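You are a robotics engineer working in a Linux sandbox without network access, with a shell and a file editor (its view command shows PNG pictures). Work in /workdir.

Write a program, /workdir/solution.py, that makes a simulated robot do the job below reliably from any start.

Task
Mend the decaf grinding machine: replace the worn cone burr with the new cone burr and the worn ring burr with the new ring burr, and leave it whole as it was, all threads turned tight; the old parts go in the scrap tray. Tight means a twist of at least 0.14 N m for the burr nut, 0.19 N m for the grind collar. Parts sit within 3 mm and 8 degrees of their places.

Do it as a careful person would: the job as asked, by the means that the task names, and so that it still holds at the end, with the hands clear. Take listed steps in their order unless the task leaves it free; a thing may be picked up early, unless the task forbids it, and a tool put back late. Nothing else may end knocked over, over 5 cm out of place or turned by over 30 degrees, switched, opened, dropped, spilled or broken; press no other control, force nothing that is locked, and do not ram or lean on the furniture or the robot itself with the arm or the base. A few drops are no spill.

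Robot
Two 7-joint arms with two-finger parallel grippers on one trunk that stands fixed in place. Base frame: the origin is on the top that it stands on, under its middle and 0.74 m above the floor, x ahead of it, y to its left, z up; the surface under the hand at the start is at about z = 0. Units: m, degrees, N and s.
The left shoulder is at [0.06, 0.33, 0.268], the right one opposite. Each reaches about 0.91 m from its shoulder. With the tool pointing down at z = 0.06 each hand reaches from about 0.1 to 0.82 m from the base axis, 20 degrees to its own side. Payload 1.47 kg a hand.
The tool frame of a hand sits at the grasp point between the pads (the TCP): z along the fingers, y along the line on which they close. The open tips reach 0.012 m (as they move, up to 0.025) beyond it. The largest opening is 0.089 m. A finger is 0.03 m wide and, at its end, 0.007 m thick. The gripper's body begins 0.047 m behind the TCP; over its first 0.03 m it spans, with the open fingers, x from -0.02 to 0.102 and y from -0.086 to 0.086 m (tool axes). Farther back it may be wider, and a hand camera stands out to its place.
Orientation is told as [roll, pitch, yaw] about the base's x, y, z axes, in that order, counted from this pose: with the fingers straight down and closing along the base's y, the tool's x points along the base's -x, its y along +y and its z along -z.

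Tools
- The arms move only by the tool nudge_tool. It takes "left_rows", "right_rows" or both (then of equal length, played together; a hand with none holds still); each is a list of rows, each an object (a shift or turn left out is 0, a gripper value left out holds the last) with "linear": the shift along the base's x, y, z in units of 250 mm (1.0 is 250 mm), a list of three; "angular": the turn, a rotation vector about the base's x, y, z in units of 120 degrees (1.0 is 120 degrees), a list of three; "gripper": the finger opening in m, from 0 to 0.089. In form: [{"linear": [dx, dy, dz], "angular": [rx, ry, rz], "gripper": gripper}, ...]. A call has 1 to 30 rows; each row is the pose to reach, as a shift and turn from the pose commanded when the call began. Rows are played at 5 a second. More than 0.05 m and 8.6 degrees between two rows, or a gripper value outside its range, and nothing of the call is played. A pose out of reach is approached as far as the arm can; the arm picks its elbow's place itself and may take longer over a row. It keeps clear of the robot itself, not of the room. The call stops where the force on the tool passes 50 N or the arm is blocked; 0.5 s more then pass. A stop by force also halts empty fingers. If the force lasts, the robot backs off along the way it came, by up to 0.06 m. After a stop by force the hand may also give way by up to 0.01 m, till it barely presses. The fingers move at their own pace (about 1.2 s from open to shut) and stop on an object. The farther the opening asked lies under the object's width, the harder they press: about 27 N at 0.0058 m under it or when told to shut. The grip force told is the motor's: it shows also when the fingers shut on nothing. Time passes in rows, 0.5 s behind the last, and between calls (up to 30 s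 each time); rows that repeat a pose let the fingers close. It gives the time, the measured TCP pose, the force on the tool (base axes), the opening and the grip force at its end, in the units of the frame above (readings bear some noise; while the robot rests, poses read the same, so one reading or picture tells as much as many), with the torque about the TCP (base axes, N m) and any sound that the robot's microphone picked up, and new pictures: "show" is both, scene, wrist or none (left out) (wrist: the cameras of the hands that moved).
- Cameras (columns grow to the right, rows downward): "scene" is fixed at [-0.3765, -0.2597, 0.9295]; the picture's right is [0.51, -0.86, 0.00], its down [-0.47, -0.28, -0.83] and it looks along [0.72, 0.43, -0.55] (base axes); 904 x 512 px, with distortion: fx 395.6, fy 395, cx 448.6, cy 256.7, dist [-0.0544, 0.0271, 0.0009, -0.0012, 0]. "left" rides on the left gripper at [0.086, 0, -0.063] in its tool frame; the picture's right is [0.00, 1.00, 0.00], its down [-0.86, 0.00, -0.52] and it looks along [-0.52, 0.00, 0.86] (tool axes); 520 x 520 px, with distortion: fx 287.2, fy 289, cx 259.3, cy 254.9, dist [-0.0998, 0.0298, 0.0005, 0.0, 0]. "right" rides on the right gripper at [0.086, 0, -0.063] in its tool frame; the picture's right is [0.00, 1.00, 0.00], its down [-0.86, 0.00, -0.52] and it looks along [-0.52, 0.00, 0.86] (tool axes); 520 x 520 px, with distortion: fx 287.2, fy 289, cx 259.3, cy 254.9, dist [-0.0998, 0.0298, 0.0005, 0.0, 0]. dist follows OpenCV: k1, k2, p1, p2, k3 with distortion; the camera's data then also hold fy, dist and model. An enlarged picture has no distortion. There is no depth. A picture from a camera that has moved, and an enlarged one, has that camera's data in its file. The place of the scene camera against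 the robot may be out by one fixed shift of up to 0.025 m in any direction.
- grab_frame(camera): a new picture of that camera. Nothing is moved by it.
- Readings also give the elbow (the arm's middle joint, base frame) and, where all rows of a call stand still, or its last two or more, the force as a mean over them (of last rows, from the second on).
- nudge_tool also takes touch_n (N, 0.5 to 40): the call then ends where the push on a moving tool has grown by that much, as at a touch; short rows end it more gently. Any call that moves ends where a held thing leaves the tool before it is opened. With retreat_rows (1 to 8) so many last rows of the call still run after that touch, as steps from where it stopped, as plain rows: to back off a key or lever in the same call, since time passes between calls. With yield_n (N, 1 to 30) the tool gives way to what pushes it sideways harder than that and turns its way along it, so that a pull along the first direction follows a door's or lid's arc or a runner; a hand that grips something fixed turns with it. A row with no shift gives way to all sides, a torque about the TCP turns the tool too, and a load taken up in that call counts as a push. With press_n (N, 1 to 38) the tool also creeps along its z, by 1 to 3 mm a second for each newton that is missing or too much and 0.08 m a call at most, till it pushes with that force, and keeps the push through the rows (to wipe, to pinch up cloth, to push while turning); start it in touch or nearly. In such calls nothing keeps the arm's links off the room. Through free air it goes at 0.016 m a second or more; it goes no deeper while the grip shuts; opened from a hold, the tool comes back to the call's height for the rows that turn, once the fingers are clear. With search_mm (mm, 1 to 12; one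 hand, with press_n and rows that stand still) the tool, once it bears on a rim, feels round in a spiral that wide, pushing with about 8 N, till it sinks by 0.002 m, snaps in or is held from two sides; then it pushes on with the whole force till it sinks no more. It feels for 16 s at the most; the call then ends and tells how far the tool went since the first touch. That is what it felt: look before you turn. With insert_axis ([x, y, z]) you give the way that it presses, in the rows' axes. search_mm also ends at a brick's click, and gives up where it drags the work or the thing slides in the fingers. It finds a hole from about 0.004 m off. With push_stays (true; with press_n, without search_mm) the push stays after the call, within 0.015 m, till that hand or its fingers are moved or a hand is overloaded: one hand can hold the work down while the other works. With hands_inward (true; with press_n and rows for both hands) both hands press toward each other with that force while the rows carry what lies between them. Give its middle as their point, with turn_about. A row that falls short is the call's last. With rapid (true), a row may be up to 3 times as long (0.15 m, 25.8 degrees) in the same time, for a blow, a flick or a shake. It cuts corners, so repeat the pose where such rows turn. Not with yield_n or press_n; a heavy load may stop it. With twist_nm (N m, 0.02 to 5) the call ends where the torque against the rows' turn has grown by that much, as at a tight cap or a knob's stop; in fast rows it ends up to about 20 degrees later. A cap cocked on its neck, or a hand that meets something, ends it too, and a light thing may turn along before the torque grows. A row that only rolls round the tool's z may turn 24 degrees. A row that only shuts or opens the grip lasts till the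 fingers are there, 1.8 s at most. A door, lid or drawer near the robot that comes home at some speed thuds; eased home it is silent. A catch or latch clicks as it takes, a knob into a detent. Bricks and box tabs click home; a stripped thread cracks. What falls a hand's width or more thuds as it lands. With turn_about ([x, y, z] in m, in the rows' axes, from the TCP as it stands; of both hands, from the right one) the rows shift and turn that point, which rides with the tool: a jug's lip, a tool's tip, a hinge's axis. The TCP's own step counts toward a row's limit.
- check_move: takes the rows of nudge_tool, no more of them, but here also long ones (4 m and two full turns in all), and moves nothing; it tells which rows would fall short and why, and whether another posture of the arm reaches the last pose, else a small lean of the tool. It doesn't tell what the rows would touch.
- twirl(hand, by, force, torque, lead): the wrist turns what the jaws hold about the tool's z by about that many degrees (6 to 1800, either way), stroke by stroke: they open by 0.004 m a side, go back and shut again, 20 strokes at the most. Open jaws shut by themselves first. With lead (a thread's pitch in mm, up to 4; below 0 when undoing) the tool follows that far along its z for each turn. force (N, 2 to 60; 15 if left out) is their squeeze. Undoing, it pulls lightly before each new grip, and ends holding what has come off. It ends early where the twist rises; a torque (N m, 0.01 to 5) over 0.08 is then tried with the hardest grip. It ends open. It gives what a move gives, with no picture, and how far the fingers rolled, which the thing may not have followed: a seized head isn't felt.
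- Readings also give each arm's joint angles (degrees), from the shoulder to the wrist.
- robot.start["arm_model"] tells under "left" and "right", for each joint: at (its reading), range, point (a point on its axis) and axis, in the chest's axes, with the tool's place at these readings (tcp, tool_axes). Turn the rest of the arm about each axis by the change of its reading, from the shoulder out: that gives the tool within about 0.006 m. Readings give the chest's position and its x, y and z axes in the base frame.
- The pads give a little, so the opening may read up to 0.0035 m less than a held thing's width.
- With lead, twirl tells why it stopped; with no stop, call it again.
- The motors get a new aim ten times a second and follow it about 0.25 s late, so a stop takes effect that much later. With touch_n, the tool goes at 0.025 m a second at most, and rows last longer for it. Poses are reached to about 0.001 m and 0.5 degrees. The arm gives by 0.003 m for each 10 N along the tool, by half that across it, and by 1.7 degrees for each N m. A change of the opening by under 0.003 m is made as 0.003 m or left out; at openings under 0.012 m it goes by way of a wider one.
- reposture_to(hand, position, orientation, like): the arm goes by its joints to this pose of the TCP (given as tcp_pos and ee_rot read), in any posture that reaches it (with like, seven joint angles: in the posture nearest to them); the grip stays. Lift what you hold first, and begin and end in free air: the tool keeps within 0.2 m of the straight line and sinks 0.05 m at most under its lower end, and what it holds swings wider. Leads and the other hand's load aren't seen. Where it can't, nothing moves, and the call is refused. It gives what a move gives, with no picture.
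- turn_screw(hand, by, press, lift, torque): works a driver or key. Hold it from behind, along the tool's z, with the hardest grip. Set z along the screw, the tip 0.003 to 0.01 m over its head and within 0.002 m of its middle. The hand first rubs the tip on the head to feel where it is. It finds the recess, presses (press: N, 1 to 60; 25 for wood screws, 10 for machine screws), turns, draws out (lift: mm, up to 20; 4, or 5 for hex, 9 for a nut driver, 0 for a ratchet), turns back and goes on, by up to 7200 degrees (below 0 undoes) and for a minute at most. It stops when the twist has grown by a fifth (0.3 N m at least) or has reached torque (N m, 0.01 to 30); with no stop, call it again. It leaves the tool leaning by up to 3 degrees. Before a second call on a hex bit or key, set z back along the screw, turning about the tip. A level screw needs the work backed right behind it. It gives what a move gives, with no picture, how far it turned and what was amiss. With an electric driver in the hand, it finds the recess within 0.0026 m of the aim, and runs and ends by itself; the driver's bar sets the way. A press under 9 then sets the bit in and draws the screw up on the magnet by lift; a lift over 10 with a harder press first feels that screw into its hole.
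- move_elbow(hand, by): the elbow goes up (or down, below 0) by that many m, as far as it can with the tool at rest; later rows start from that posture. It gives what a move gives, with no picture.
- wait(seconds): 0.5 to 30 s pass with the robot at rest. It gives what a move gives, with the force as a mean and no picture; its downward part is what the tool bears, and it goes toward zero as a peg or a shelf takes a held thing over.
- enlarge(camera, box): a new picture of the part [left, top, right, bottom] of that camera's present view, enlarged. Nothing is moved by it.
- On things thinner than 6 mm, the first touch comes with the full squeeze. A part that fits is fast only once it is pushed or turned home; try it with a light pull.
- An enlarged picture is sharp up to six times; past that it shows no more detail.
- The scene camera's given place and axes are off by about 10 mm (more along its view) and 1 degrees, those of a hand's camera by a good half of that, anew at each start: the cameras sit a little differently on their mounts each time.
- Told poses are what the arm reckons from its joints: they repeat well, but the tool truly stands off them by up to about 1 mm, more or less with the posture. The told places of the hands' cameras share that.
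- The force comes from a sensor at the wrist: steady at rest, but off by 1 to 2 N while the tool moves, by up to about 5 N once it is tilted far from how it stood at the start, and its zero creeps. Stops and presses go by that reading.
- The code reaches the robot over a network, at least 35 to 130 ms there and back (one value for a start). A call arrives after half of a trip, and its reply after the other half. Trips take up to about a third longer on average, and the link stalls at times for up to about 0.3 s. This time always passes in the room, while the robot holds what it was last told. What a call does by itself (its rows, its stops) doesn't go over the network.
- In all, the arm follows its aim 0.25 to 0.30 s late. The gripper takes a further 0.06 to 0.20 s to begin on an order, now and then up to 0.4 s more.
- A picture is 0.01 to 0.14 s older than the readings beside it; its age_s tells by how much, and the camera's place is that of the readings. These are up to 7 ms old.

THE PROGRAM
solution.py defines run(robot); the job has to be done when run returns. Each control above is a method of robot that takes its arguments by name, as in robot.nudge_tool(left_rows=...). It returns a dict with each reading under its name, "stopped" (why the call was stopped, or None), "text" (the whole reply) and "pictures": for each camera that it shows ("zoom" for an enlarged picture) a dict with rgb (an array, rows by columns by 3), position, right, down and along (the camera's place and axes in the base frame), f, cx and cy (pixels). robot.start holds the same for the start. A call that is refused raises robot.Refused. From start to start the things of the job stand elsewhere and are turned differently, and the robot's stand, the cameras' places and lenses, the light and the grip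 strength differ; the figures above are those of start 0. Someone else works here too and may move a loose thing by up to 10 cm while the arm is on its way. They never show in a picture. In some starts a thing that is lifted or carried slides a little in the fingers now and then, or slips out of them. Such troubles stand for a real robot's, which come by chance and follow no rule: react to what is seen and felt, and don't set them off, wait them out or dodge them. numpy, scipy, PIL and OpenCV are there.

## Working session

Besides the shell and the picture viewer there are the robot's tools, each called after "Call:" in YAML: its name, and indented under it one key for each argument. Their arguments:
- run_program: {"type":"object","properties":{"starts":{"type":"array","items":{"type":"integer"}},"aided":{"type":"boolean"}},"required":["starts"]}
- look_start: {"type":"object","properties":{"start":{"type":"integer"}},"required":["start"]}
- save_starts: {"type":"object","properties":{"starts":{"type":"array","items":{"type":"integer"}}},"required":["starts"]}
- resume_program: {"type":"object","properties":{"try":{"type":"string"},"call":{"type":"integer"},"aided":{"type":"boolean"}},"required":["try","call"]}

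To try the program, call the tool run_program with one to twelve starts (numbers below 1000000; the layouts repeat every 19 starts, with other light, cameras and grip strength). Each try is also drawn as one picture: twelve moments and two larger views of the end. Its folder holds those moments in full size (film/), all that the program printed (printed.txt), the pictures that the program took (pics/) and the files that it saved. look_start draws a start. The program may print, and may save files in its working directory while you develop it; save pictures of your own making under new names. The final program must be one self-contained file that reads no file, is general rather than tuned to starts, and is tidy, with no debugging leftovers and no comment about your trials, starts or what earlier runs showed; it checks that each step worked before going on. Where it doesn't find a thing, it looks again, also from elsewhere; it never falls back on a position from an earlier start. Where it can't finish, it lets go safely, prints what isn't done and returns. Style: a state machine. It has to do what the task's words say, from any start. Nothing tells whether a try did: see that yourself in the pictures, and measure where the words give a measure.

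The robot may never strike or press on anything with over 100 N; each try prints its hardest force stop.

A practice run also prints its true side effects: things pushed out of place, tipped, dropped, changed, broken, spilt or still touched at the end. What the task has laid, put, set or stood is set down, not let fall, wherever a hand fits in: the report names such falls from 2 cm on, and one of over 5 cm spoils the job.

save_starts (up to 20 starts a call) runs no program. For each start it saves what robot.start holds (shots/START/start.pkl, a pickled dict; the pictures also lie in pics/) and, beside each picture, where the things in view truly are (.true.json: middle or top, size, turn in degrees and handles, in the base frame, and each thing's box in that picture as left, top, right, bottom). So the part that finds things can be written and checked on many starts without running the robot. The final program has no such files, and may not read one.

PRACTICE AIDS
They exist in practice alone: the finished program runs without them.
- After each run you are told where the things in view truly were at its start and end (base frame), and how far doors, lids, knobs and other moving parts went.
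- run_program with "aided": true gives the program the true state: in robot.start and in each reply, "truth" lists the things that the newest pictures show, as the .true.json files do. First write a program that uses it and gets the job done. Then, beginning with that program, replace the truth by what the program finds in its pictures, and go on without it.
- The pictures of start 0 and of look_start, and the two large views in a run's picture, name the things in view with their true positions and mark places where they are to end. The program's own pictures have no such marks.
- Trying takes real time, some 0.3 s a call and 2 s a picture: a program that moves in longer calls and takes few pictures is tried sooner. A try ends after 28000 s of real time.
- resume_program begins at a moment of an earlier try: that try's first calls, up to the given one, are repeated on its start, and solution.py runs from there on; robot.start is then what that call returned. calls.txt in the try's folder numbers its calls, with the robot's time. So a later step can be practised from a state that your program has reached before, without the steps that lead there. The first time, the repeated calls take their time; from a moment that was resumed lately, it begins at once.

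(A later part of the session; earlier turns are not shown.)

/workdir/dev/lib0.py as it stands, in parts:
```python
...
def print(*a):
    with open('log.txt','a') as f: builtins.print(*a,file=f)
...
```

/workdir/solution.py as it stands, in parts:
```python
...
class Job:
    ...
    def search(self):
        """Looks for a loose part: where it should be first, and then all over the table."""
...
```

Call:
run_program:
  starts: [12,13,14,15,16,17,18,19,20,21,23,24]
  aided: true

```text
start 12: the program ran to its end; ended at 383 s after 267 calls; force stops 5, the hardest at 93 N; side effects: none; picture: runs/026_start12/film.png
truly, at the start (base frame, m): decaf grinder middle [0.283, 0.23, 0.087], turned -87.0 degrees; new cone burr middle [0.301, 0.458, 0.018], turned -90.0 degrees; new ring burr middle [0.301, 0.39, 0.017], turned -90.0 degrees; dose hopper middle [0.305, 0.231, 0.197], turned -87.0 degrees; hopper lid middle [0.305, 0.23, 0.233], turned -87.0 degrees; catch cup middle [0.239, 0.228, 0.042], turned -87.0 degrees; grind collar middle [0.305, 0.231, 0.161], turned -87.0 degrees; burr scrap tray top [0.304, -0.224, 0.006], turned -96.0 degrees; burr change leaflet middle [0.572, 0.007, 0.293], turned -94.0 degrees; probe thermometer middle [0.749, -0.357, 0.169], turned -100.0 degrees
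truly, at the end (base frame, m): decaf grinder middle [0.282, 0.23, 0.087], turned -86.0 degrees; new cone burr middle [0.301, 0.458, 0.018], turned -90.0 degrees; new ring burr middle [0.301, 0.39, 0.017], turned -90.0 degrees; dose hopper middle [0.231, -0.008, 0.03], turned -88.0 degrees; hopper lid middle [0.231, -0.009, 0.066], turned -88.0 degrees; catch cup middle [0.238, 0.227, 0.042], turned -86.0 degrees; burr nut middle [0.32, 0.156, 0.008], turned 94.0 degrees; grind collar middle [0.167, -0.145, 0.018], turned -101.0 degrees; worn cone burr middle [0.305, 0.231, 0.152], turned -87.0 degrees; worn ring burr middle [0.3, -0.249, 0.017], turned -92.0 degrees; burr scrap tray top [0.304, -0.224, 0.006], turned -96.0 degrees; spares tray middle [0.301, 0.42, 0.008], turned -90.0 degrees; burr change leaflet middle [0.572, 0.007, 0.293], turned -94.0 degrees; coffee bag middle [0.574, 0.178, -0.147], turned -87.0 degrees; coffee bag middle [0.572, 0.06, -0.147], turned -84.0 degrees; scrap tray middle [0.304, -0.224, 0.013], turned -96.0 degrees
Not done: the right hand was stopped on its way: stopped in row 7 (right hand): the force on the tool passed its limit at 84 N (the readings are from after the stop); the commanded pose is now the measured one

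start 13: the program ran to its end; ended at 746 s after 484 calls; force stops 0; side effects: none; picture: runs/026_start13/film.png
truly, at the start (base frame, m): decaf grinder middle [0.149, -0.046, 0.087], turned -95.0 degrees; new cone burr middle [0.301, 0.408, 0.018], turned -90.0 degrees; new ring burr middle [0.301, 0.34, 0.017], turned -90.0 degrees; dose hopper middle [0.171, -0.048, 0.197], turned -95.0 degrees; hopper lid middle [0.171, -0.048, 0.233], turned -95.0 degrees; catch cup middle [0.105, -0.042, 0.042], turned -95.0 degrees; grind collar middle [0.171, -0.048, 0.161], turned -95.0 degrees; burr scrap tray top [0.301, -0.31, 0.006], turned -90.0 degrees; burr change leaflet middle [0.553, -0.123, 0.293], turned -89.0 degrees
truly, at the end (base frame, m): decaf grinder middle [0.15, -0.045, 0.087], turned -96.0 degrees; new cone burr middle [0.172, -0.048, 0.152], turned -84.0 degrees; new ring burr middle [0.172, -0.048, 0.151], turned -98.0 degrees; dose hopper middle [0.171, -0.048, 0.197], turned -1.0 degrees; hopper lid middle [0.171, -0.048, 0.233], turned -1.0 degrees; catch cup middle [0.106, -0.041, 0.042], turned -96.0 degrees; burr nut middle [0.172, -0.048, 0.172], turned -49.0 degrees; grind collar middle [0.172, -0.048, 0.161], turned -122.0 degrees; worn cone burr middle [0.303, -0.275, 0.018], turned -94.0 degrees; worn ring burr middle [0.301, -0.337, 0.017], turned 41.0 degrees; burr scrap tray top [0.301, -0.31, 0.006], turned -90.0 degrees; orange t-shirt middle [0.313, 0.604, 0.036], its own corners (two of the hem, then the upper outer ends) [[0.258, 0.522, 0.006], [0.249, 0.688, 0.013], [0.286, 0.655, 0.015], [0.309, 0.573, 0.005]], the middle of its top edge [0.322, 0.664, 0.009], 19% lying open; red napkin middle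 [0.264, -0.533, 0.018], its own corners [[0.197, -0.449, 0.005], [0.176, -0.61, 0.005], [0.356, -0.593, 0.005], [0.324, -0.449, 0.005]], 33% lying open; linen basket middle [0.266, -0.535, 0.018], turned -90.0 degrees; laundry basket middle [0.306, 0.598, 0.023], turned -90.0 degrees; spares tray middle [0.301, 0.37, 0.008], turned -90.0 degrees
The grinder has its new burrs and is whole again.

start 14: the program ran to its end; ended at 863 s after 535 calls; force stops 0; side effects: none; picture: runs/026_start14/film.png
truly, at the start (base frame, m): decaf grinder middle [0.2, 0.039, 0.087], turned -140.0 degrees; new cone burr middle [0.254, 0.36, 0.018], turned -90.0 degrees; new ring burr middle [0.253, 0.292, 0.017], turned -90.0 degrees; dose hopper middle [0.214, 0.022, 0.197], turned -140.0 degrees; hopper lid middle [0.214, 0.022, 0.233], turned -140.0 degrees; catch cup middle [0.171, 0.073, 0.042], turned -140.0 degrees; grind collar middle [0.214, 0.022, 0.161], turned -140.0 degrees; burr scrap tray top [0.254, -0.323, 0.006], turned -91.0 degrees; burr change leaflet middle [0.523, -0.245, 0.293], turned -92.0 degrees
truly, at the end (base frame, m): decaf grinder middle [0.199, 0.037, 0.087], turned -140.0 degrees; new cone burr middle [0.214, 0.02, 0.152], turned -76.0 degrees; new ring burr middle [0.214, 0.02, 0.151], turned -87.0 degrees; dose hopper middle [0.213, 0.02, 0.197], turned 140.0 degrees; hopper lid middle [0.213, 0.02, 0.233], turned 140.0 degrees; catch cup middle [0.171, 0.071, 0.042], turned -140.0 degrees; burr nut middle [0.214, 0.02, 0.171], turned -140.0 degrees; grind collar middle [0.214, 0.02, 0.161], turned -105.0 degrees; worn cone burr middle [0.254, -0.288, 0.018], turned -19.0 degrees; worn ring burr middle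 [0.253, -0.347, 0.017], turned -100.0 degrees; burr scrap tray top [0.254, -0.323, 0.006], turned -91.0 degrees; orange t-shirt middle [0.263, 0.554, 0.036], its own corners (two of the hem, then the upper outer ends) [[0.208, 0.472, 0.006], [0.2, 0.638, 0.013], [0.237, 0.605, 0.015], [0.259, 0.523, 0.005]], the middle of its top edge [0.272, 0.614, 0.009], 19% lying open; red napkin middle [0.214, -0.583, 0.018], its own corners [[0.147, -0.5, 0.005], [0.126, -0.66, 0.005], [0.306, -0.644, 0.005], [0.274, -0.499, 0.005]], 33% lying open; laundry basket middle [0.256, 0.548, 0.023], turned -90.0 degrees; burr change leaflet middle [0.523, -0.245, 0.293], turned -92.0 degrees; linen basket middle [0.216, -0.585, 0.018], turned -90.0 degrees
The grinder has its new burrs and is whole again.

start 15: the program ran to its end; ended at 821 s after 487 calls; force stops 0; side effects: none; picture: runs/026_start15/film.png
truly, at the start (base frame, m): decaf grinder middle [0.226, 0.047, 0.087], turned -131.0 degrees; new cone burr middle [0.302, 0.401, 0.018], turned -88.0 degrees; new ring burr middle [0.305, 0.333, 0.017], turned -88.0 degrees; dose hopper middle [0.243, 0.033, 0.197], turned -131.0 degrees; hopper lid middle [0.243, 0.033, 0.233], turned -131.0 degrees; catch cup middle [0.193, 0.076, 0.042], turned -131.0 degrees; grind collar middle [0.243, 0.033, 0.161], turned -131.0 degrees; burr scrap tray top [0.301, -0.313, 0.006], turned -92.0 degrees; burr change leaflet middle [0.56, -0.085, 0.293], turned -86.0 degrees
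truly, at the end (base frame, m): decaf grinder middle [0.226, 0.047, 0.087], turned -131.0 degrees; new cone burr middle [0.243, 0.032, 0.152], turned -94.0 degrees; new ring burr middle [0.243, 0.032, 0.151], turned -91.0 degrees; dose hopper middle [0.243, 0.032, 0.197], turned 142.0 degrees; hopper lid middle [0.242, 0.032, 0.233], turned 142.0 degrees; catch cup middle [0.193, 0.075, 0.042], turned -131.0 degrees; burr nut middle [0.243, 0.032, 0.172], turned 118.0 degrees; grind collar middle [0.243, 0.032, 0.161], turned -73.0 degrees; worn cone burr middle [0.303, -0.281, 0.018], turned -5.0 degrees; worn ring burr middle [0.301, -0.34, 0.017], turned -140.0 degrees; burr scrap tray top [0.301, -0.313, 0.006], turned -92.0 degrees; orange t-shirt middle [0.313, 0.604, 0.036], its own corners (two of the hem, then the upper outer ends) [[0.258, 0.522, 0.006], [0.25, 0.688, 0.013], [0.287, 0.655, 0.015], [0.309, 0.573, 0.005]], the middle of its top edge [0.322, 0.664, 0.009], 19% lying open; red napkin middle [0.264, -0.533, 0.018], its own corners [[0.197, -0.45, 0.005], [0.176, -0.61, 0.005], [0.356, -0.594, 0.005], [0.324, -0.449, 0.005]], 33% lying open; linen basket middle [0.266, -0.535, 0.018], turned -90.0 degrees; laundry basket middle [0.306, 0.598, 0.023], turned -90.0 degrees; spares tray middle [0.304, 0.363, 0.008], turned -88.0 degrees
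The grinder has its new burrs and is whole again.

start 16: the program ran to its end; ended at 709 s after 443 calls; force stops 0; side effects: none; picture: runs/026_start16/film.png
truly, at the start (base frame, m): decaf grinder middle [0.272, -0.059, 0.087], turned -54.0 degrees; new cone burr middle [0.304, 0.359, 0.018], turned -90.0 degrees; new ring burr middle [0.304, 0.291, 0.017], turned -90.0 degrees; dose hopper middle [0.29, -0.046, 0.197], turned -54.0 degrees; hopper lid middle [0.29, -0.046, 0.233], turned -54.0 degrees; catch cup middle [0.237, -0.085, 0.042], turned -54.0 degrees; grind collar middle [0.29, -0.046, 0.161], turned -54.0 degrees; burr scrap tray top [0.301, -0.334, 0.006], turned -81.0 degrees; burr change leaflet middle [0.582, -0.199, 0.293], turned -91.0 degrees; scrap tray middle [0.301, -0.334, 0.013], turned -81.0 degrees
truly, at the end (base frame, m): decaf grinder middle [0.272, -0.059, 0.087], turned -54.0 degrees; new cone burr middle [0.29, -0.046, 0.152], turned -87.0 degrees; new ring burr middle [0.29, -0.045, 0.151], turned -84.0 degrees; dose hopper middle [0.289, -0.046, 0.197], turned 37.0 degrees; hopper lid middle [0.289, -0.046, 0.233], turned 37.0 degrees; catch cup middle [0.237, -0.085, 0.042], turned -54.0 degrees; burr nut middle [0.29, -0.045, 0.172], turned -73.0 degrees; grind collar middle [0.29, -0.045, 0.161], turned -10.0 degrees; worn cone burr middle [0.294, -0.301, 0.018], turned -54.0 degrees; worn ring burr middle [0.304, -0.359, 0.017], turned -84.0 degrees; burr scrap tray top [0.301, -0.334, 0.006], turned -81.0 degrees; orange t-shirt middle [0.313, 0.554, 0.036], its own corners (two of the hem, then the upper outer ends) [[0.258, 0.472, 0.006], [0.249, 0.638, 0.013], [0.286, 0.605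, 0.015], [0.309, 0.523, 0.005]], the middle of its top edge [0.322, 0.614, 0.009], 19% lying open; red napkin middle [0.264, -0.583, 0.018], its own corners [[0.197, -0.499, 0.005], [0.176, -0.66, 0.005], [0.356, -0.643, 0.005], [0.324, -0.499, 0.005]], 33% lying open; laundry basket middle [0.306, 0.548, 0.023], turned -90.0 degrees; linen basket middle [0.266, -0.585, 0.018], turned -90.0 degrees
The grinder has its new burrs and is whole again.

start 17: the program ran to its end; ended at 726 s after 444 calls; force stops 0; side effects: none; picture: runs/026_start17/film.png
truly, at the start (base frame, m): decaf grinder middle [0.239, 0.073, 0.087], turned -68.0 degrees; new cone burr middle [0.305, 0.378, 0.018], turned -90.0 degrees; new ring burr middle [0.304, 0.31, 0.017], turned -90.0 degrees; dose hopper middle [0.26, 0.081, 0.197], turned -68.0 degrees; hopper lid middle [0.26, 0.081, 0.233], turned -68.0 degrees; catch cup middle [0.198, 0.056, 0.042], turned -68.0 degrees; grind collar middle [0.26, 0.081, 0.161], turned -68.0 degrees; burr scrap tray top [0.303, -0.264, 0.006], turned -112.0 degrees; burr change leaflet middle [0.569, -0.184, 0.293], turned -87.0 degrees; cupping bowl middle [0.78, 0.01, 0.191], turned -90.0 degrees; bench brush middle [0.75, -0.18, 0.167], turned -82.0 degrees; spares tray middle [0.304, 0.34, 0.008], turned -90.0 degrees; cupping bowl middle [0.78, 0.115, 0.191], turned -90.0 degrees
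truly, at the end (base frame, m): decaf grinder middle [0.239, 0.073, 0.087], turned -68.0 degrees; new cone burr middle [0.259, 0.081, 0.152], turned -103.0 degrees; new ring burr middle [0.259, 0.08, 0.151], turned -92.0 degrees; dose hopper middle [0.26, 0.081, 0.197], turned -118.0 degrees; hopper lid middle [0.259, 0.081, 0.233], turned -118.0 degrees; catch cup middle [0.198, 0.056, 0.042], turned -68.0 degrees; burr nut middle [0.26, 0.081, 0.172], turned -38.0 degrees; grind collar middle [0.26, 0.081, 0.161], turned -26.0 degrees; worn cone burr middle [0.316, -0.231, 0.018], turned 67.0 degrees; worn ring burr middle [0.294, -0.286, 0.017], turned -137.0 degrees; burr scrap tray top [0.303, -0.264, 0.006], turned -112.0 degrees; orange t-shirt middle [0.313, 0.604, 0.036], its own corners (two of the hem, then the upper outer ends) [[0.258, 0.522, 0.006], [0.25, 0.688, 0.013], [0.287, 0.655, 0.015], [0.309, 0.573, 0.005]], the middle of its top edge [0.322, 0.664, 0.009], 19% lying open; red napkin middle [0.264, -0.533, 0.018], its own corners [[0.197, -0.45, 0.005], [0.176, -0.61, 0.005], [0.356, -0.594, 0.005], [0.324, -0.449, 0.005]], 33% lying open; linen basket middle [0.266, -0.535, 0.018], turned -90.0 degrees; laundry basket middle [0.306, 0.598, 0.023], turned -90.0 degrees
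The grinder has its new burrs and is whole again.

start 18: the program ran to its end; ended at 905 s after 601 calls; force stops 0; side effects: burr nut is still touched; picture: runs/026_start18/film.png
truly, at the start (base frame, m): decaf grinder middle [0.27, 0.0, 0.087], turned -107.0 degrees; new cone burr middle [0.305, 0.439, 0.018], turned -93.0 degrees; new ring burr middle [0.301, 0.371, 0.017], turned -93.0 degrees; dose hopper middle [0.291, -0.007, 0.197], turned -107.0 degrees; hopper lid middle [0.291, -0.007, 0.233], turned -107.0 degrees; catch cup middle [0.228, 0.012, 0.042], turned -107.0 degrees; grind collar middle [0.291, -0.007, 0.161], turned -107.0 degrees; burr scrap tray top [0.301, -0.215, 0.006], turned -95.0 degrees; burr change leaflet middle [0.581, -0.017, 0.293], turned -96.0 degrees
truly, at the end (base frame, m): decaf grinder middle [0.27, -0.002, 0.087], turned -107.0 degrees; new cone burr middle [0.29, -0.008, 0.152], turned -97.0 degrees; new ring burr middle [0.301, 0.371, 0.017], turned -93.0 degrees; dose hopper middle [0.273, 0.173, 0.03], turned -15.0 degrees; hopper lid middle [0.273, 0.173, 0.066], turned -15.0 degrees; catch cup middle [0.229, 0.01, 0.042], turned -106.0 degrees; burr nut middle [0.272, 0.261, 0.231], turned 153.0 degrees; grind collar middle [0.146, 0.111, 0.018], turned -109.0 degrees; worn cone burr middle [0.305, -0.184, 0.018], turned 89.0 degrees; worn ring burr middle [0.299, -0.241, 0.017], turned -113.0 degrees; burr scrap tray top [0.301, -0.215, 0.006], turned -95.0 degrees; spares tray middle [0.302, 0.401, 0.008], turned -93.0 degrees; burr change leaflet middle [0.581, -0.017, 0.293], turned -96.0 degrees; orange t-shirt middle [0.313, 0.654, 0.036], its own corners (two of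 the hem, then the upper outer ends) [[0.258, 0.572, 0.006], [0.249, 0.738, 0.013], [0.286, 0.705, 0.015], [0.309, 0.623, 0.005]], the middle of its top edge [0.322, 0.714, 0.009], 19% lying open; laundry basket middle [0.306, 0.648, 0.023], turned -90.0 degrees
Not done: could not insert the burr nut

start 19: the program ran to its end; ended at 750 s after 475 calls; force stops 0; side effects: none; picture: runs/026_start19/film.png
truly, at the start (base frame, m): decaf grinder middle [0.281, 0.038, 0.087], turned -42.0 degrees; new cone burr middle [0.301, 0.38, 0.018], turned -87.0 degrees; new ring burr middle [0.304, 0.312, 0.017], turned -87.0 degrees; dose hopper middle [0.295, 0.055, 0.197], turned -42.0 degrees; hopper lid middle [0.295, 0.055, 0.233], turned -42.0 degrees; catch cup middle [0.251, 0.005, 0.042], turned -42.0 degrees; grind collar middle [0.295, 0.055, 0.161], turned -42.0 degrees; burr scrap tray top [0.302, -0.285, 0.006], turned -79.0 degrees; burr change leaflet middle [0.595, -0.054, 0.293], turned -92.0 degrees; spares tray middle [0.303, 0.342, 0.008], turned -87.0 degrees
truly, at the end (base frame, m): decaf grinder middle [0.28, 0.038, 0.087], turned -42.0 degrees; new cone burr middle [0.295, 0.054, 0.152], turned -94.0 degrees; new ring burr middle [0.296, 0.054, 0.151], turned -91.0 degrees; dose hopper middle [0.296, 0.054, 0.197], turned -114.0 degrees; hopper lid middle [0.295, 0.055, 0.233], turned -114.0 degrees; catch cup middle [0.251, 0.005, 0.042], turned -42.0 degrees; burr nut middle [0.295, 0.054, 0.172], turned -130.0 degrees; grind collar middle [0.295, 0.054, 0.161], turned 7.0 degrees; worn cone burr middle [0.295, -0.251, 0.018], turned 137.0 degrees; worn ring burr middle [0.307, -0.31, 0.017], turned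 -54.0 degrees; burr scrap tray top [0.302, -0.285, 0.006], turned -79.0 degrees; orange t-shirt middle [0.313, 0.604, 0.036], its own corners (two of the hem, then the upper outer ends) [[0.258, 0.522, 0.006], [0.25, 0.688, 0.013], [0.287, 0.655, 0.015], [0.309, 0.573, 0.005]], the middle of its top edge [0.322, 0.664, 0.009], 19% lying open; red napkin middle [0.264, -0.533, 0.018], its own corners [[0.197, -0.45, 0.005], [0.176, -0.61, 0.005], [0.356, -0.594, 0.005], [0.324, -0.449, 0.005]], 33% lying open; linen basket middle [0.266, -0.535, 0.018], turned -90.0 degrees; laundry basket middle [0.306, 0.598, 0.023], turned -90.0 degrees
The grinder has its new burrs and is whole again.

start 20: the program ran to its end; ended at 121 s after 81 calls; force stops 0; side effects: burr collar is still touched; picture: runs/026_start20/film.png
truly, at the start (base frame, m): decaf grinder middle [0.219, 0.2, 0.087], turned -103.0 degrees; new cone burr middle [0.301, 0.508, 0.018], turned -90.0 degrees; new ring burr middle [0.301, 0.44, 0.017], turned -90.0 degrees; dose hopper middle [0.24, 0.195, 0.197], turned -103.0 degrees; hopper lid middle [0.24, 0.195, 0.233], turned -103.0 degrees; catch cup middle [0.176, 0.209, 0.042], turned -103.0 degrees; grind collar middle [0.24, 0.195, 0.161], turned -103.0 degrees; burr scrap tray top [0.301, -0.2, 0.006], turned -84.0 degrees; burr change leaflet middle [0.571, -0.097, 0.293], turned -87.0 degrees; spares tray middle [0.301, 0.47, 0.008], turned -90.0 degrees
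truly, at the end (base frame, m): decaf grinder middle [0.219, 0.2, 0.087], turned -103.0 degrees; new cone burr middle [0.301, 0.508, 0.018], turned -90.0 degrees; new ring burr middle [0.301, 0.44, 0.017], turned -90.0 degrees; dose hopper middle [0.232, 0.0, 0.03], turned 139.0 degrees; hopper lid middle [0.232, 0.0, 0.066], turned 139.0 degrees; catch cup middle [0.176, 0.209, 0.042], turned -103.0 degrees; burr nut middle [0.24, 0.195, 0.172], turned -103.0 degrees; grind collar middle [0.24, 0.195, 0.162], turned 119.0 degrees; worn ring burr middle [0.24, 0.195, 0.151], turned -103.0 degrees; burr scrap tray top [0.301, -0.2, 0.006], turned -84.0 degrees; spares tray middle [0.301, 0.47, 0.008], turned -90.0 degrees; orange t-shirt middle [0.313, 0.704, 0.036], its own corners (two of the hem, then the upper outer ends) [[0.258, 0.622, 0.006], [0.25, 0.788, 0.013], [0.287, 0.755, 0.015], [0.309, 0.673, 0.005]], the middle of its top edge [0.322, 0.764, 0.009], 19% lying open; scrap tray middle [0.301, -0.2, 0.013], turned -84.0 degrees; burr change leaflet middle [0.571, -0.097, 0.293], turned -87.0 degrees; laundry basket middle [0.306, 0.698, 0.023], turned -90.0 degrees
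Not done: the grind collar would not turn: out of reach

start 21: the program ran to its end; ended at 204 s after 150 calls; force stops 0; side effects: burr ring worn is still touched; picture: runs/026_start21/film.png
truly, at the start (base frame, m): decaf grinder middle [0.199, 0.12, 0.087], turned -51.0 degrees; new cone burr middle [0.251, 0.408, 0.018], turned -90.0 degrees; new ring burr middle [0.251, 0.34, 0.017], turned -90.0 degrees; dose hopper middle [0.216, 0.134, 0.197], turned -51.0 degrees; hopper lid middle [0.216, 0.134, 0.233], turned -51.0 degrees; catch cup middle [0.165, 0.093, 0.042], turned -51.0 degrees; grind collar middle [0.216, 0.134, 0.161], turned -51.0 degrees; burr scrap tray top [0.251, -0.31, 0.006], turned -90.0 degrees; burr change leaflet middle [0.54, -0.184, 0.293], turned -91.0 degrees; cupping bowl middle [0.73, 0.01, 0.191], turned -90.0 degrees; cupping bowl middle [0.73, 0.115, 0.191], turned -90.0 degrees; bench brush middle [0.7, -0.18, 0.167], turned -82.0 degrees; spares tray middle [0.251, 0.37, 0.008], turned -90.0 degrees
truly, at the end (base frame, m): decaf grinder middle [0.199, 0.12, 0.087], turned -51.0 degrees; new cone burr middle [0.251, 0.408, 0.018], turned -90.0 degrees; new ring burr middle [0.251, 0.34, 0.017], turned -90.0 degrees; dose hopper middle [0.185, -0.097, 0.03], turned -113.0 degrees; hopper lid middle [0.185, -0.097, 0.066], turned -113.0 degrees; catch cup middle [0.165, 0.093, 0.042], turned -51.0 degrees; burr nut middle [0.216, 0.134, 0.172], turned -51.0 degrees; grind collar middle [0.264, -0.032, 0.018], turned 137.0 degrees; worn cone burr middle [0.216, 0.134, 0.152], turned -51.0 degrees; worn ring burr middle [0.257, -0.302, 0.226], turned -174.0 degrees; burr scrap tray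 top [0.251, -0.31, 0.006], turned -90.0 degrees; scrap tray middle [0.251, -0.31, 0.013], turned -90.0 degrees; burr change leaflet middle [0.54, -0.184, 0.293], turned -91.0 degrees; red napkin middle [0.214, -0.533, 0.018], its own corners [[0.147, -0.449, 0.005], [0.126, -0.61, 0.005], [0.306, -0.593, 0.005], [0.274, -0.449, 0.005]], 33% lying open; linen basket middle [0.216, -0.535, 0.018], turned -90.0 degrees; orange t-shirt middle [0.263, 0.604, 0.036], its own corners (two of the hem, then the upper outer ends) [[0.208, 0.522, 0.006], [0.199, 0.688, 0.013], [0.236, 0.655, 0.015], [0.259, 0.573, 0.005]], the middle of its top edge [0.272, 0.664, 0.009], 19% lying open
Not done: the right hand does not reach the place of the worn ring burr

start 23: the program ran to its end; ended at 799 s after 482 calls; force stops 0; side effects: none; picture: runs/026_start23/film.png
truly, at the start (base frame, m): decaf grinder middle [0.219, 0.095, 0.087], turned -126.0 degrees; new cone burr middle [0.301, 0.458, 0.018], turned -90.0 degrees; new ring burr middle [0.301, 0.39, 0.017], turned -90.0 degrees; dose hopper middle [0.236, 0.082, 0.197], turned -126.0 degrees; hopper lid middle [0.236, 0.082, 0.233], turned -126.0 degrees; catch cup middle [0.183, 0.121, 0.042], turned -126.0 degrees; grind collar middle [0.236, 0.082, 0.161], turned -126.0 degrees; burr scrap tray top [0.301, -0.242, 0.006], turned -104.0 degrees; burr change leaflet middle [0.58, -0.051, 0.293], turned -88.0 degrees
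truly, at the end (base frame, m): decaf grinder middle [0.219, 0.095, 0.087], turned -126.0 degrees; new cone burr middle [0.237, 0.082, 0.152], turned -92.0 degrees; new ring burr middle [0.236, 0.082, 0.151], turned -89.0 degrees; dose hopper middle [0.237, 0.082, 0.197], turned -180.0 degrees; hopper lid middle [0.236, 0.082, 0.233], turned -180.0 degrees; catch cup middle [0.183, 0.121, 0.042], turned -126.0 degrees; burr nut middle [0.236, 0.082, 0.172], turned 124.0 degrees; grind collar middle [0.236, 0.082, 0.161], turned -70.0 degrees; worn cone burr middle [0.31, -0.208, 0.018], turned -139.0 degrees; worn ring burr middle [0.295, -0.266, 0.017], turned -108.0 degrees; burr scrap tray top [0.301, -0.242, 0.006], turned -104.0 degrees; red napkin middle [0.264, -0.483, 0.018], its own corners [[0.197, -0.4, 0.005], [0.176, -0.56, 0.005], [0.356, -0.544, 0.005], [0.324, -0.399, 0.005]], 33% lying open; orange t-shirt middle [0.313, 0.654, 0.036], its own corners (two of the hem, then the upper outer ends) [[0.258, 0.572, 0.006], [0.25, 0.738, 0.013], [0.287, 0.705, 0.015], [0.309, 0.623, 0.005]], the middle of its top edge [0.322, 0.714, 0.009], 19% lying open; linen basket middle [0.266, -0.485, 0.018], turned -90.0 degrees; spares tray middle [0.301, 0.42, 0.008], turned -90.0 degrees; laundry basket middle [0.306, 0.648, 0.023], turned -90.0 degrees
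The grinder has its new burrs and is whole again.

start 24: the program ran to its end; ended at 729 s after 446 calls; force stops 0; side effects: none; picture: runs/026_start24/film.png
truly, at the start (base frame, m): decaf grinder middle [0.249, -0.013, 0.087], turned -103.0 degrees; new cone burr middle [0.301, 0.308, 0.018], turned -90.0 degrees; new ring burr middle [0.301, 0.24, 0.017], turned -90.0 degrees; dose hopper middle [0.271, -0.017, 0.197], turned -103.0 degrees; hopper lid middle [0.271, -0.017, 0.233], turned -103.0 degrees; catch cup middle [0.206, -0.003, 0.042], turned -103.0 degrees; grind collar middle [0.271, -0.017, 0.161], turned -103.0 degrees; burr scrap tray top [0.302, -0.333, 0.006], turned -124.0 degrees; burr change leaflet middle [0.599, -0.283, 0.293], turned -90.0 degrees; scrap tray middle [0.302, -0.333, 0.013], turned -124.0 degrees
truly, at the end (base frame, m): decaf grinder middle [0.249, -0.013, 0.087], turned -103.0 degrees; new cone burr middle [0.271, -0.018, 0.152], turned -96.0 degrees; new ring burr middle [0.271, -0.018, 0.151], turned -86.0 degrees; dose hopper middle [0.271, -0.017, 0.197], turned 167.0 degrees; hopper lid middle [0.271, -0.017, 0.233], turned 167.0 degrees; catch cup middle [0.206, -0.003, 0.042], turned -103.0 degrees; burr nut middle [0.271, -0.017, 0.172], turned -73.0 degrees; grind collar middle [0.271, -0.017, 0.161], turned -76.0 degrees; worn cone burr middle [0.322, -0.306, 0.018], turned 53.0 degrees; worn ring burr middle [0.289, -0.355, 0.017], turned -109.0 degrees; burr scrap tray top [0.302, -0.333, 0.006], turned -124.0 degrees; orange t-shirt middle [0.313, 0.504, 0.036], its own corners (two of the hem, then the upper outer ends) [[0.258, 0.422, 0.006], [0.249, 0.588, 0.013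], [0.286, 0.555, 0.015], [0.309, 0.473, 0.005]], the middle of its top edge [0.322, 0.564, 0.009], 19% lying open; laundry basket middle [0.306, 0.498, 0.023], turned -90.0 degrees; red napkin middle [0.264, -0.633, 0.018], its own corners [[0.197, -0.549, 0.005], [0.176, -0.71, 0.005], [0.356, -0.693, 0.005], [0.324, -0.549, 0.005]], 33% lying open; linen basket middle [0.266, -0.635, 0.018], turned -90.0 degrees; burr change leaflet middle [0.599, -0.283, 0.293], turned -90.0 degrees
The grinder has its new burrs and is whole again.
```

```bash
cd /workdir; grep -n -E "^==|!!" runs/026_start12/log.txt | tail -22 | cut -c1-110; L=$(grep -n -m1 -E "Dropped|passed its limit" runs/026_start12/log.txt | cut -d: -f1); sed -n "$((L-10)),$((L+34))p" runs/026_start12/log.txt | grep -v -E "enlarge|check_move r *$" | cut -c1-175
```

```text
279:== grasp burr nut (after call 167, 242s)
293:== loosen burr nut (after call 176, 255s)
336:== lift burr nut (after call 213, 333s)
341:== set_down burr nut (after call 215, 334s)
345:!! Dropped 
346:== recover burr nut (after call 217, 338s)
350:== search burr nut (after call 220, 341s)
362:== grasp burr nut (after call 228, 348s)
371:!! Hindered the right hand was stopped on its way: stopped in row 7 (right hand): the force on the tool pa
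372:== back_off burr nut (after call 234, 352s)
375:== grasp burr nut (after call 236, 355s)
384:!! Hindered the right hand was stopped on its way: stopped in row 7 (right hand): the force on the tool pa
385:== back_off burr nut (after call 242, 359s)
388:== grasp burr nut (after call 244, 361s)
397:!! Hindered the right hand was stopped on its way: stopped in row 7 (right hand): the force on the tool pa
398:== back_off burr nut (after call 250, 366s)
401:== grasp burr nut (after call 252, 369s)
410:!! Hindered the right hand was stopped on its way: stopped in row 7 (right hand): the force on the tool pa
411:== back_off burr nut (after call 258, 374s)
414:== grasp burr nut (after call 260, 377s)
423:!! Hindered the right hand was stopped on its way: stopped in row 7 (right hand): the force on the tool pa
424:== give_up burr nut (after call 266, 383s)
  #213 333s mv r {'touch_n': 5} p=305.1,231.5,205.7 r=0.0,0.0,26.3 F=0.1,0.0,-0.1 Tz=0.0 g=19.5 
== lift burr nut (after call 213, 333s)
  #214 334s mv r  p=305.2,231.1,249.8 r=-0.1,0.1,26.3 F=0.1,0.1,0.0 Tz=0.01 g=19.5 
   * find_rim 306.7,231.9 z=239 r=7.12 q=0.90 s=0.95
   * seen_in_hand burr nut 24.0 true x,y=1.1,0.4 hold=27.8 tilt=1 believed off=0.0 hold=27.0
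== set_down burr nut (after call 215, 334s)
   * choose_parking 280.0,-88.0 yaw -255.0
  #217 338s mv r  p=290.4,113.5,249.8 r=-0.1,0.3,-92.5 F=0.2,0.3,0.4 Tz=0.0 g=0.0 stopped in row 17 (right hand): the held thing left the tool heard: thud
!! Dropped 
== recover burr nut (after call 217, 338s)
  #218 340s mv r  p=290.6,113.3,249.7 r=-0.1,0.3,-92.5 F=0.2,0.2,0.4 Tz=0.01 g=44.3 
  #219 341s mv r  p=290.0,113.3,310.4 r=-0.1,0.2,-92.5 F=-0.3,-0.3,0.2 Tz=0.01 g=44.3 
  #220 grab_frame r 
== search burr nut (after call 220, 341s)
  #222 342s mv r  p=290.2,95.3,249.8 r=-0.1,-0.3,-89.3 F=0.2,0.1,0.4 Tz=0.0 g=44.3 
  #223 grab_frame r 
   * find_rim 321.2,155.6 z=21 r=7.23 q=0.34 s=0.59
  #227 348s mv r  p=305.6,229.3,249.8 r=0.0,0.3,101.5 F=0.2,-0.2,0.6 Tz=0.01 g=44.3 
   * find_rim 320.0,158.1 z=15 r=7.16 q=0.71 s=0.49
   * sight_part True 320.0,158.1 foot 0.0 [true 320.0,156.0,8.0 tilt 180]
== grasp burr nut (after call 228, 348s)
  #231 349s mv r  p=303.9,232.2,250.1 r=0.0,0.3,101.7 F=0.1,-0.1,0.5 Tz=0.0 g=44.3 
   * find_rim 320.0,158.2 z=15 r=7.11 q=0.71 s=0.52
   * sight_part True 320.0,158.2 foot 0.0 [true 320.0,156.0,8.0 tilt 180]
  #233 350s mv r  p=319.1,157.9,249.9 r=0.0,-0.1,102.2 F=0.5,0.3,0.5 Tz=0.0 g=44.3 
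  #234 352s mv r  p=327.3,160.1,92.2 r=-3.3,-2.9,101.7 F=-1.1,-3.3,0.8 Tz=-0.09 g=44.3 stopped in row 7 (right hand): the force on the tool passed its limit at 85 N (the readi
!! Hindered the right hand was stopped on its way: stopped in row 7 (right hand): the force on the tool passed its limit at 85 N (the readings are from after the stop); the co
== back_off burr nut (after call 234, 352s)
  #235 353s mv r  p=326.9,160.1,92.5 r=-2.9,-3.0,101.7 F=-0.7,-3.3,1.5 Tz=-0.09 g=44.3 
  #236 355s mv r  p=325.8,161.0,251.9 r=0.3,0.4,101.8 F=0.0,0.4,0.3 Tz=0.0 g=44.3 
== grasp burr nut (after call 236, 355s)
  #239 356s mv r  p=302.3,233.5,251.6 r=0.4,0.4,102.3 F=-0.1,0.4,0.7 Tz=0.01 g=44.3 
```

```bash
cd /workdir; tail -6 runs/026_start20/log.txt | head -4| cut -c1-330; grep check_move runs/026_start21/log.txt | tail -2 | cut -c1-200; grep -B3 -m1 "check_move r row\|check_move r .*short" runs/026_start21/log.txt | cut -c1-200; echo; sed -n '/== insert burr nut/,$p' runs/026_start18/log.txt | grep -E "^==|\* (sight_m|seen)|TOUCH" | cut -c1-130 | head -32
```

```text
  #80 121s mv r  p=240.4,194.6,173.1 r=0.0,0.3,-27.3 F=1.9,-2.0,0.8 Tz=-0.04 g=61.6  right hand out of reach, approached as far as the arm can: row 11 (row 11: the arm would meet the other arm; short by 0.0 m and 15
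!! Failure the grind collar would not turn: out of reach
== give_up grind collar (after call 80, 121s)
  #81 grab_frame r 
  #148 check_move r right hand would fall short: row 6 (row 6: the arm would meet the robot's body; short by 0.097 m and 0.0 degrees; another posture of the arm reaches t
  #149 check_move r right hand would fall short: row 6 (row 6: the arm would meet the robot's body; short by 0.095 m and 0.0 degrees; another posture of the arm reaches t
  #126 check_move r 
  #127 202s mv r  p=257.1,-302.1,249.7 r=-0.1,0.2,59.6 F=-0.1,0.2,-1.0 Tz=0.01 g=47.2 
  #128 grab_frame r 
  #129 check_move r right hand would fall short: row 5, 6 (row 5: the arm would meet the robot's body; short by 0.004 m and 27.0 degrees; another posture of the arm reach

== insert burr nut (after call 292, 437s)
   * sight_machine None axis=291.9,-6.5 [true 369.0,8.0,229.0 tilt 1]
   * seen_in_hand burr nut 25.9 true x,y=0.9,-0.7 hold=28.8 tilt=1 believed off=0.5 hold=26.7
  #300 448s mv r {'touch_n': 3.0} p=292.1,-6.1,200.3 r=0.0,0.0,14.1 F=-0.1,0.9,-0.6 Tz=0.05 g=19.4 stopped in row 8 (right hand): 
  #303 452s mv r {'touch_n': 3.0} p=291.3,-6.4,200.3 r=0.0,0.1,14.0 F=-0.8,1.4,-0.3 Tz=0.02 g=19.4 stopped in row 8 (right hand): 
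  #306 456s mv r {'touch_n': 3.0} p=292.1,-6.5,201.9 r=0.0,0.2,14.1 F=-3.0,1.2,-0.9 Tz=0.02 g=19.4 stopped in row 7 (right hand): 
  #309 461s mv r {'touch_n': 3.0} p=293.0,-5.9,200.6 r=0.1,-0.3,14.1 F=-0.3,-0.2,0.3 Tz=0.01 g=19.4 stopped in row 9 (right hand):
  #312 465s mv r {'touch_n': 3.0} p=293.4,-6.8,200.5 r=-0.1,0.2,14.1 F=-1.1,-0.3,0.3 Tz=0.01 g=19.4 stopped in row 8 (right hand):
  #315 470s mv r {'touch_n': 3.0} p=292.4,-6.0,200.4 r=0.0,-0.3,14.1 F=0.1,-0.4,0.1 Tz=0.02 g=19.4 stopped in row 9 (right hand): 
  #318 474s mv r {'touch_n': 3.0} p=292.0,-6.6,200.3 r=-0.1,0.3,14.1 F=-0.3,0.0,0.3 Tz=0.01 g=19.4 stopped in row 8 (right hand): 
== insert burr nut (after call 320, 476s)
   * sight_machine None axis=291.8,-7.0 [true 369.0,9.0,229.0 tilt 1]
   * seen_in_hand burr nut 26.7 true x,y=1.2,-0.6 hold=29.4 tilt=1 believed off=0.5 hold=26.7
  #328 484s mv r {'touch_n': 3.0} p=291.9,-6.8,200.4 r=0.0,-0.3,14.5 F=-0.8,-0.3,0.6 Tz=0.02 g=19.4 stopped in row 7 (right hand):
  #331 488s mv r {'touch_n': 3.0} p=291.5,-7.3,202.5 r=0.0,-0.1,14.5 F=0.3,-0.4,0.0 Tz=0.02 g=20.2 stopped in row 7 (right hand): 
  #334 493s mv r {'touch_n': 3.0} p=293.0,-6.8,200.6 r=0.0,0.0,14.5 F=0.0,-0.8,0.4 Tz=0.02 g=19.4 stopped in row 8 (right hand): T
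  #337 497s mv r {'touch_n': 3.0} p=291.1,-5.8,200.5 r=0.0,0.0,14.4 F=-0.4,-0.4,0.7 Tz=0.02 g=19.4 stopped in row 8 (right hand): 
  #340 500s mv r {'touch_n': 3.0} p=293.7,-8.3,203.1 r=0.0,0.0,14.4 F=-0.8,0.1,0.2 Tz=0.03 g=19.4 stopped in row 5 (right hand): T
  #343 504s mv r {'touch_n': 3.0} p=292.6,-5.3,202.8 r=0.0,0.0,14.5 F=-0.8,0.2,-0.1 Tz=0.02 g=19.4 stopped in row 5 (right hand): 
  #346 508s mv r {'touch_n': 3.0} p=291.7,-8.1,203.3 r=0.0,0.0,14.4 F=-0.5,-0.3,0.6 Tz=0.02 g=19.4 stopped in row 5 (right hand): 
== set_down burr nut (after call 348, 510s)
   * seen_in_hand burr nut 30.9 true x,y=-0.6,0.2 hold=32.8 tilt=0 believed off=0.5 hold=26.7
  #357 523s mv r {'touch_n': 2} p=272.5,264.2,32.5 r=0.0,0.1,-89.9 F=-0.2,-0.2,0.8 Tz=0.03 g=20.2 stopped in row 6 (right hand): T
== grasp burr nut (after call 359, 527s)
   * seen_in_hand burr nut 26.3 true x,y=-0.4,0.2 hold=27.3 tilt=0 believed off=1.1 hold=27.3
== lift burr nut (after call 368, 535s)
   * seen_in_hand burr nut 26.2 true x,y=-0.4,-0.3 hold=27.2 tilt=0 believed off=1.1 hold=27.3
== insert burr nut (after call 370, 538s)
   * sight_machine None axis=290.7,-5.7 [true 368.0,7.0,229.0 tilt 1]
   * seen_in_hand burr nut 26.4 true x,y=1.1,-0.6 hold=29.9 tilt=1 believed off=1.1 hold=27.3
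  #378 549s mv r {'touch_n': 3.0} p=291.6,-5.2,200.7 r=-0.1,-0.1,14.1 F=-1.1,2.0,0.0 Tz=0.04 g=19.4 stopped in row 7 (right hand):
  #381 553s mv r {'touch_n': 3.0} p=291.0,-6.1,201.4 r=0.4,-0.1,14.1 F=0.7,1.4,-3.3 Tz=0.03 g=19.4 stopped in row 6 (right hand): 
```

```bash
cd /workdir; stat -c '%y %n' runs/026_start{21,14,18}/log.txt solution.py | cut -c12-19,36-; for s in 12 13 14 15 16 17 18 19 20 21 23 24; do echo -n "$s: "; grep "seen_in_hand" runs/026_start$s/log.txt | python3 -c "
import sys,re
last=None;o=''
for l in sys.stdin:
    m=re.search(r'seen_in_hand (.*) (\S+) true x,y=(\S+),(\S+) hold=(\S+) tilt=(\S+)',l)
    if not m: continue
    n=m.group(1).split()[-2 if 'burr' in m.group(1)[-4:] else -1][:4]
    if n!=last: o+=' |'+n
    last=n; o+=' %s/%d'%('?' if m.group(2)=='None' else round(float(m.group(2))),round(float(m.group(5))))+('t'+m.group(6) if int(m.group(6))>2 else '')
print(o[:420])"; done; grep -c Dropped runs/026*/log.txt | tr '\n' ' ' | sed 's/runs.026_start//g;s/.log.txt//g'; echo; for s in 13 14 15 16 17 19 23 24; do echo -n "$s: "; awk '/^== /{st=$2" "$3$4} /^== (insert|screw)/{printf " [%s]", substr(st,1,14)} st~/^insert/&&/touch_n/{match($0,/p=[^ ]*/); split(substr($0,RSTART,RLENGTH),a,","); printf " %s",a[3]} st~/^screw/&&/is_fast/{printf " %s",$3} st~/^screw/&&/twist_nm/{printf ($0~/torque grew/)?" S":" ."}' runs/026_start$s/log.txt; echo; done
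```

```text
08:59:50 runs/026_start21/log.txt
09:24:14 runs/026_start14/log.txt
09:25:12 runs/026_start18/log.txt
08:51:18 solution.py
12:  |hopp 36/40 35/40 34/38 |coll 29/29 30/28 31/28 29/32 |ring 32/36 32/37 33/36 32/36 32/34 |nut 24/27 24/28 24/28
13:  |hopp 37/39 37/39 37/38 |coll 29/29 29/30 28/29 28/29 |ring 34/35 34/35 36/37 |nut 28/27 27/28 27/28 30/31 |cone 41/41 40/41 40/42 42/42 42/42 42/42 |nut 27/27 27/27 27/28 |ring 35/35 34/35 35/34 35/35 |coll 29/30 30/29 29/31 |hopp 36/39 38/39 37/38
14:  |hopp 39/39 39/39 39/39 |coll 30/29 31/30 30/30 30/30 |ring 36/35 35/35 35/35 |nut 28/26 28/28 28/27 28/27 |cone 42/42 42/42 43/42 41/41 41/42 41/42 41/42 |nut 28/26 28/26 28/26 |ring 35/35 34/35 34/34 34/35 |coll 30/29 30/30 30/29 |hopp 39/39 39/40 39/40
15:  |hopp 37/39 37/39 37/39 |coll 28/29 30/31 30/32 29/33 |ring 33/35 33/35 33/35 |nut 27/27 28/28 28/28 27/28 |cone 40/41 41/41 42/41 41/41 41/41 41/42 |nut 27/27 27/27 27/27 |ring 35/36 34/36 35/35 |coll 28/29 28/29 27/29 |hopp 38/39 39/39 38/39
16:  |hopp 37/39 38/39 38/39 |coll 30/30 29/29 29/29 29/29 |ring 35/35 35/35 35/35 |nut 28/27 29/27 29/28 28/28 |cone 41/42 42/42 42/42 41/41 41/41 41/41 |nut 28/27 28/27 28/26 |ring 35/35 35/36 35/36 |coll 29/29 29/29 29/29 |hopp 39/39 38/39 39/40
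17:  |hopp 37/39 38/38 37/38 |coll 29/29 30/30 30/31 30/30 |ring 35/34 34/35 34/35 |nut 28/27 28/28 28/27 28/27 |cone 42/42 42/42 41/42 41/42 41/42 41/42 |nut 27/27 27/26 28/27 |ring 36/36 35/36 35/36 |coll 29/29 28/29 29/29 |hopp 38/39 38/39 39/39
18:  |hopp 37/39 37/39 37/41 |coll 28/29 29/30 30/30 39/41 |ring 34/35 34/35 33/35 |nut 27/27 27/28 27/28 26/28 |cone 42/41 41/41 41/41 41/41 41/41 42/41 |nut 26/27 26/27 26/29 27/29 31/33 26/27 26/27 26/30 28/32 30/33t4 26/28 26/28 32/34 26/28 26/28 26/29 25/28 25/27 26/26 26/27
19:  |hopp 37/39 37/39 38/39 |coll 28/29 29/29 28/29 29/28 |ring 34/35 34/35 34/35 |nut 27/26 29/28 28/28 28/28 |cone 41/42 41/41 41/42 41/41 41/41 40/42 |nut ?/27 27/27 28/27 28/27 |ring 35/35 34/34 35/35 |coll 30/30 29/30 30/29 |hopp 38/39 37/39 37/38
20:  |hopp 38/39 38/39 39/39 |coll 28/29
21:  |hopp 38/39 38/39 37/39 |coll 29/29 30/29 30/30 29/29 |ring 34/35 34/35
23:  |hopp 39/39 38/39 39/40 |coll 29/29 30/29 30/29 29/30 |ring 34/35 34/35 35/35 |nut 28/27 29/28 27/28 28/28 |cone 42/42 42/42 41/42 41/42 41/41 40/42 41/41 |nut 28/27 28/27 27/28 |ring 34/35 34/35 34/35 |coll 29/29 29/30 30/30 |hopp 38/39 38/39 39/39
24:  |hopp 38/39 37/39 37/39 |coll 28/29 28/29 28/30 28/30 |ring 33/34 34/35 33/35 |nut 27/27 27/28 26/27 26/27 |cone 41/41 40/41 40/41 41/42 41/41 41/42 |nut 27/27 27/28 27/27 |ring 35/35 35/36 35/35 |coll 29/29 28/29 28/29 |hopp 37/39 37/38 37/39
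12:1 13:1 14:0 15:0 16:0 17:0 18:0 19:0 20:0 21:0 23:1 24:0 
13:  [insert newcone] 214.0 214.0 214.6 214.0 215.5 190.8 181.8 [insert burrnut] 199.7 [screw burrnut] True S S [insert newring] 183.1 183.4 174.9 [insert grindco] 179.9 [screw grindcol] True S S [insert hopper(] 205.5
14:  [insert newcone] 213.3 190.1 189.6 214.5 211.1 214.1 214.3 213.9 [insert newcone] 213.2 214.2 215.1 189.5 181.7 [insert burrnut] 197.6 [screw burrnut] True . S S [insert newring] 182.7 183.2 183.2 183.1 183.7 183.8 183.5 [insert newring] 183.2 183.9 183.8 175.2 [insert grindco] 179.9 [screw grindcol] False . S S [insert hopper(] 217.0 217.2 216.2 217.0 206.4
15:  [insert newcone] 214.3 213.5 215.5 189.2 181.7 [insert burrnut] 200.2 199.4 [screw burrnut] True S S [insert newring] 175.5 [insert grindco] 183.2 178.1 [screw grindcol] True . . S S [insert hopper(] 206.2
16:  [insert newcone] 189.6 181.2 [insert burrnut] 198.4 [screw burrnut] True . S S [insert newring] 175.6 [insert grindco] 177.8 [screw grindcol] True . S S [insert hopper(] 206.2
17:  [insert newcone] 190.6 181.6 [insert burrnut] 198.6 [screw burrnut] True . S S [insert newring] 184.5 184.6 180.0 [insert grindco] 178.3 [screw grindcol] True . S S [insert hopper(] 206.0
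19:  [insert newcone] 188.6 181.0 [insert burrnut] 198.5 [screw burrnut] True . S S [insert newring] 175.0 [insert grindco] 179.2 [screw grindcol] True . S S [insert hopper(] 205.7
23:  [insert newcone] 189.6 181.0 [insert burrnut] 199.0 [screw burrnut] True . S S [insert newring] 182.3 183.9 183.1 184.0 174.9 [insert grindco] 178.9 [screw grindcol] True . S S [insert hopper(] 206.1
24:  [insert newcone] 189.8 181.5 [insert burrnut] 198.8 [screw burrnut] True . S S [insert newring] 175.4 [insert grindco] 178.4 [screw grindcol] True . S S [insert hopper(] 216.2 215.7 206.2
```

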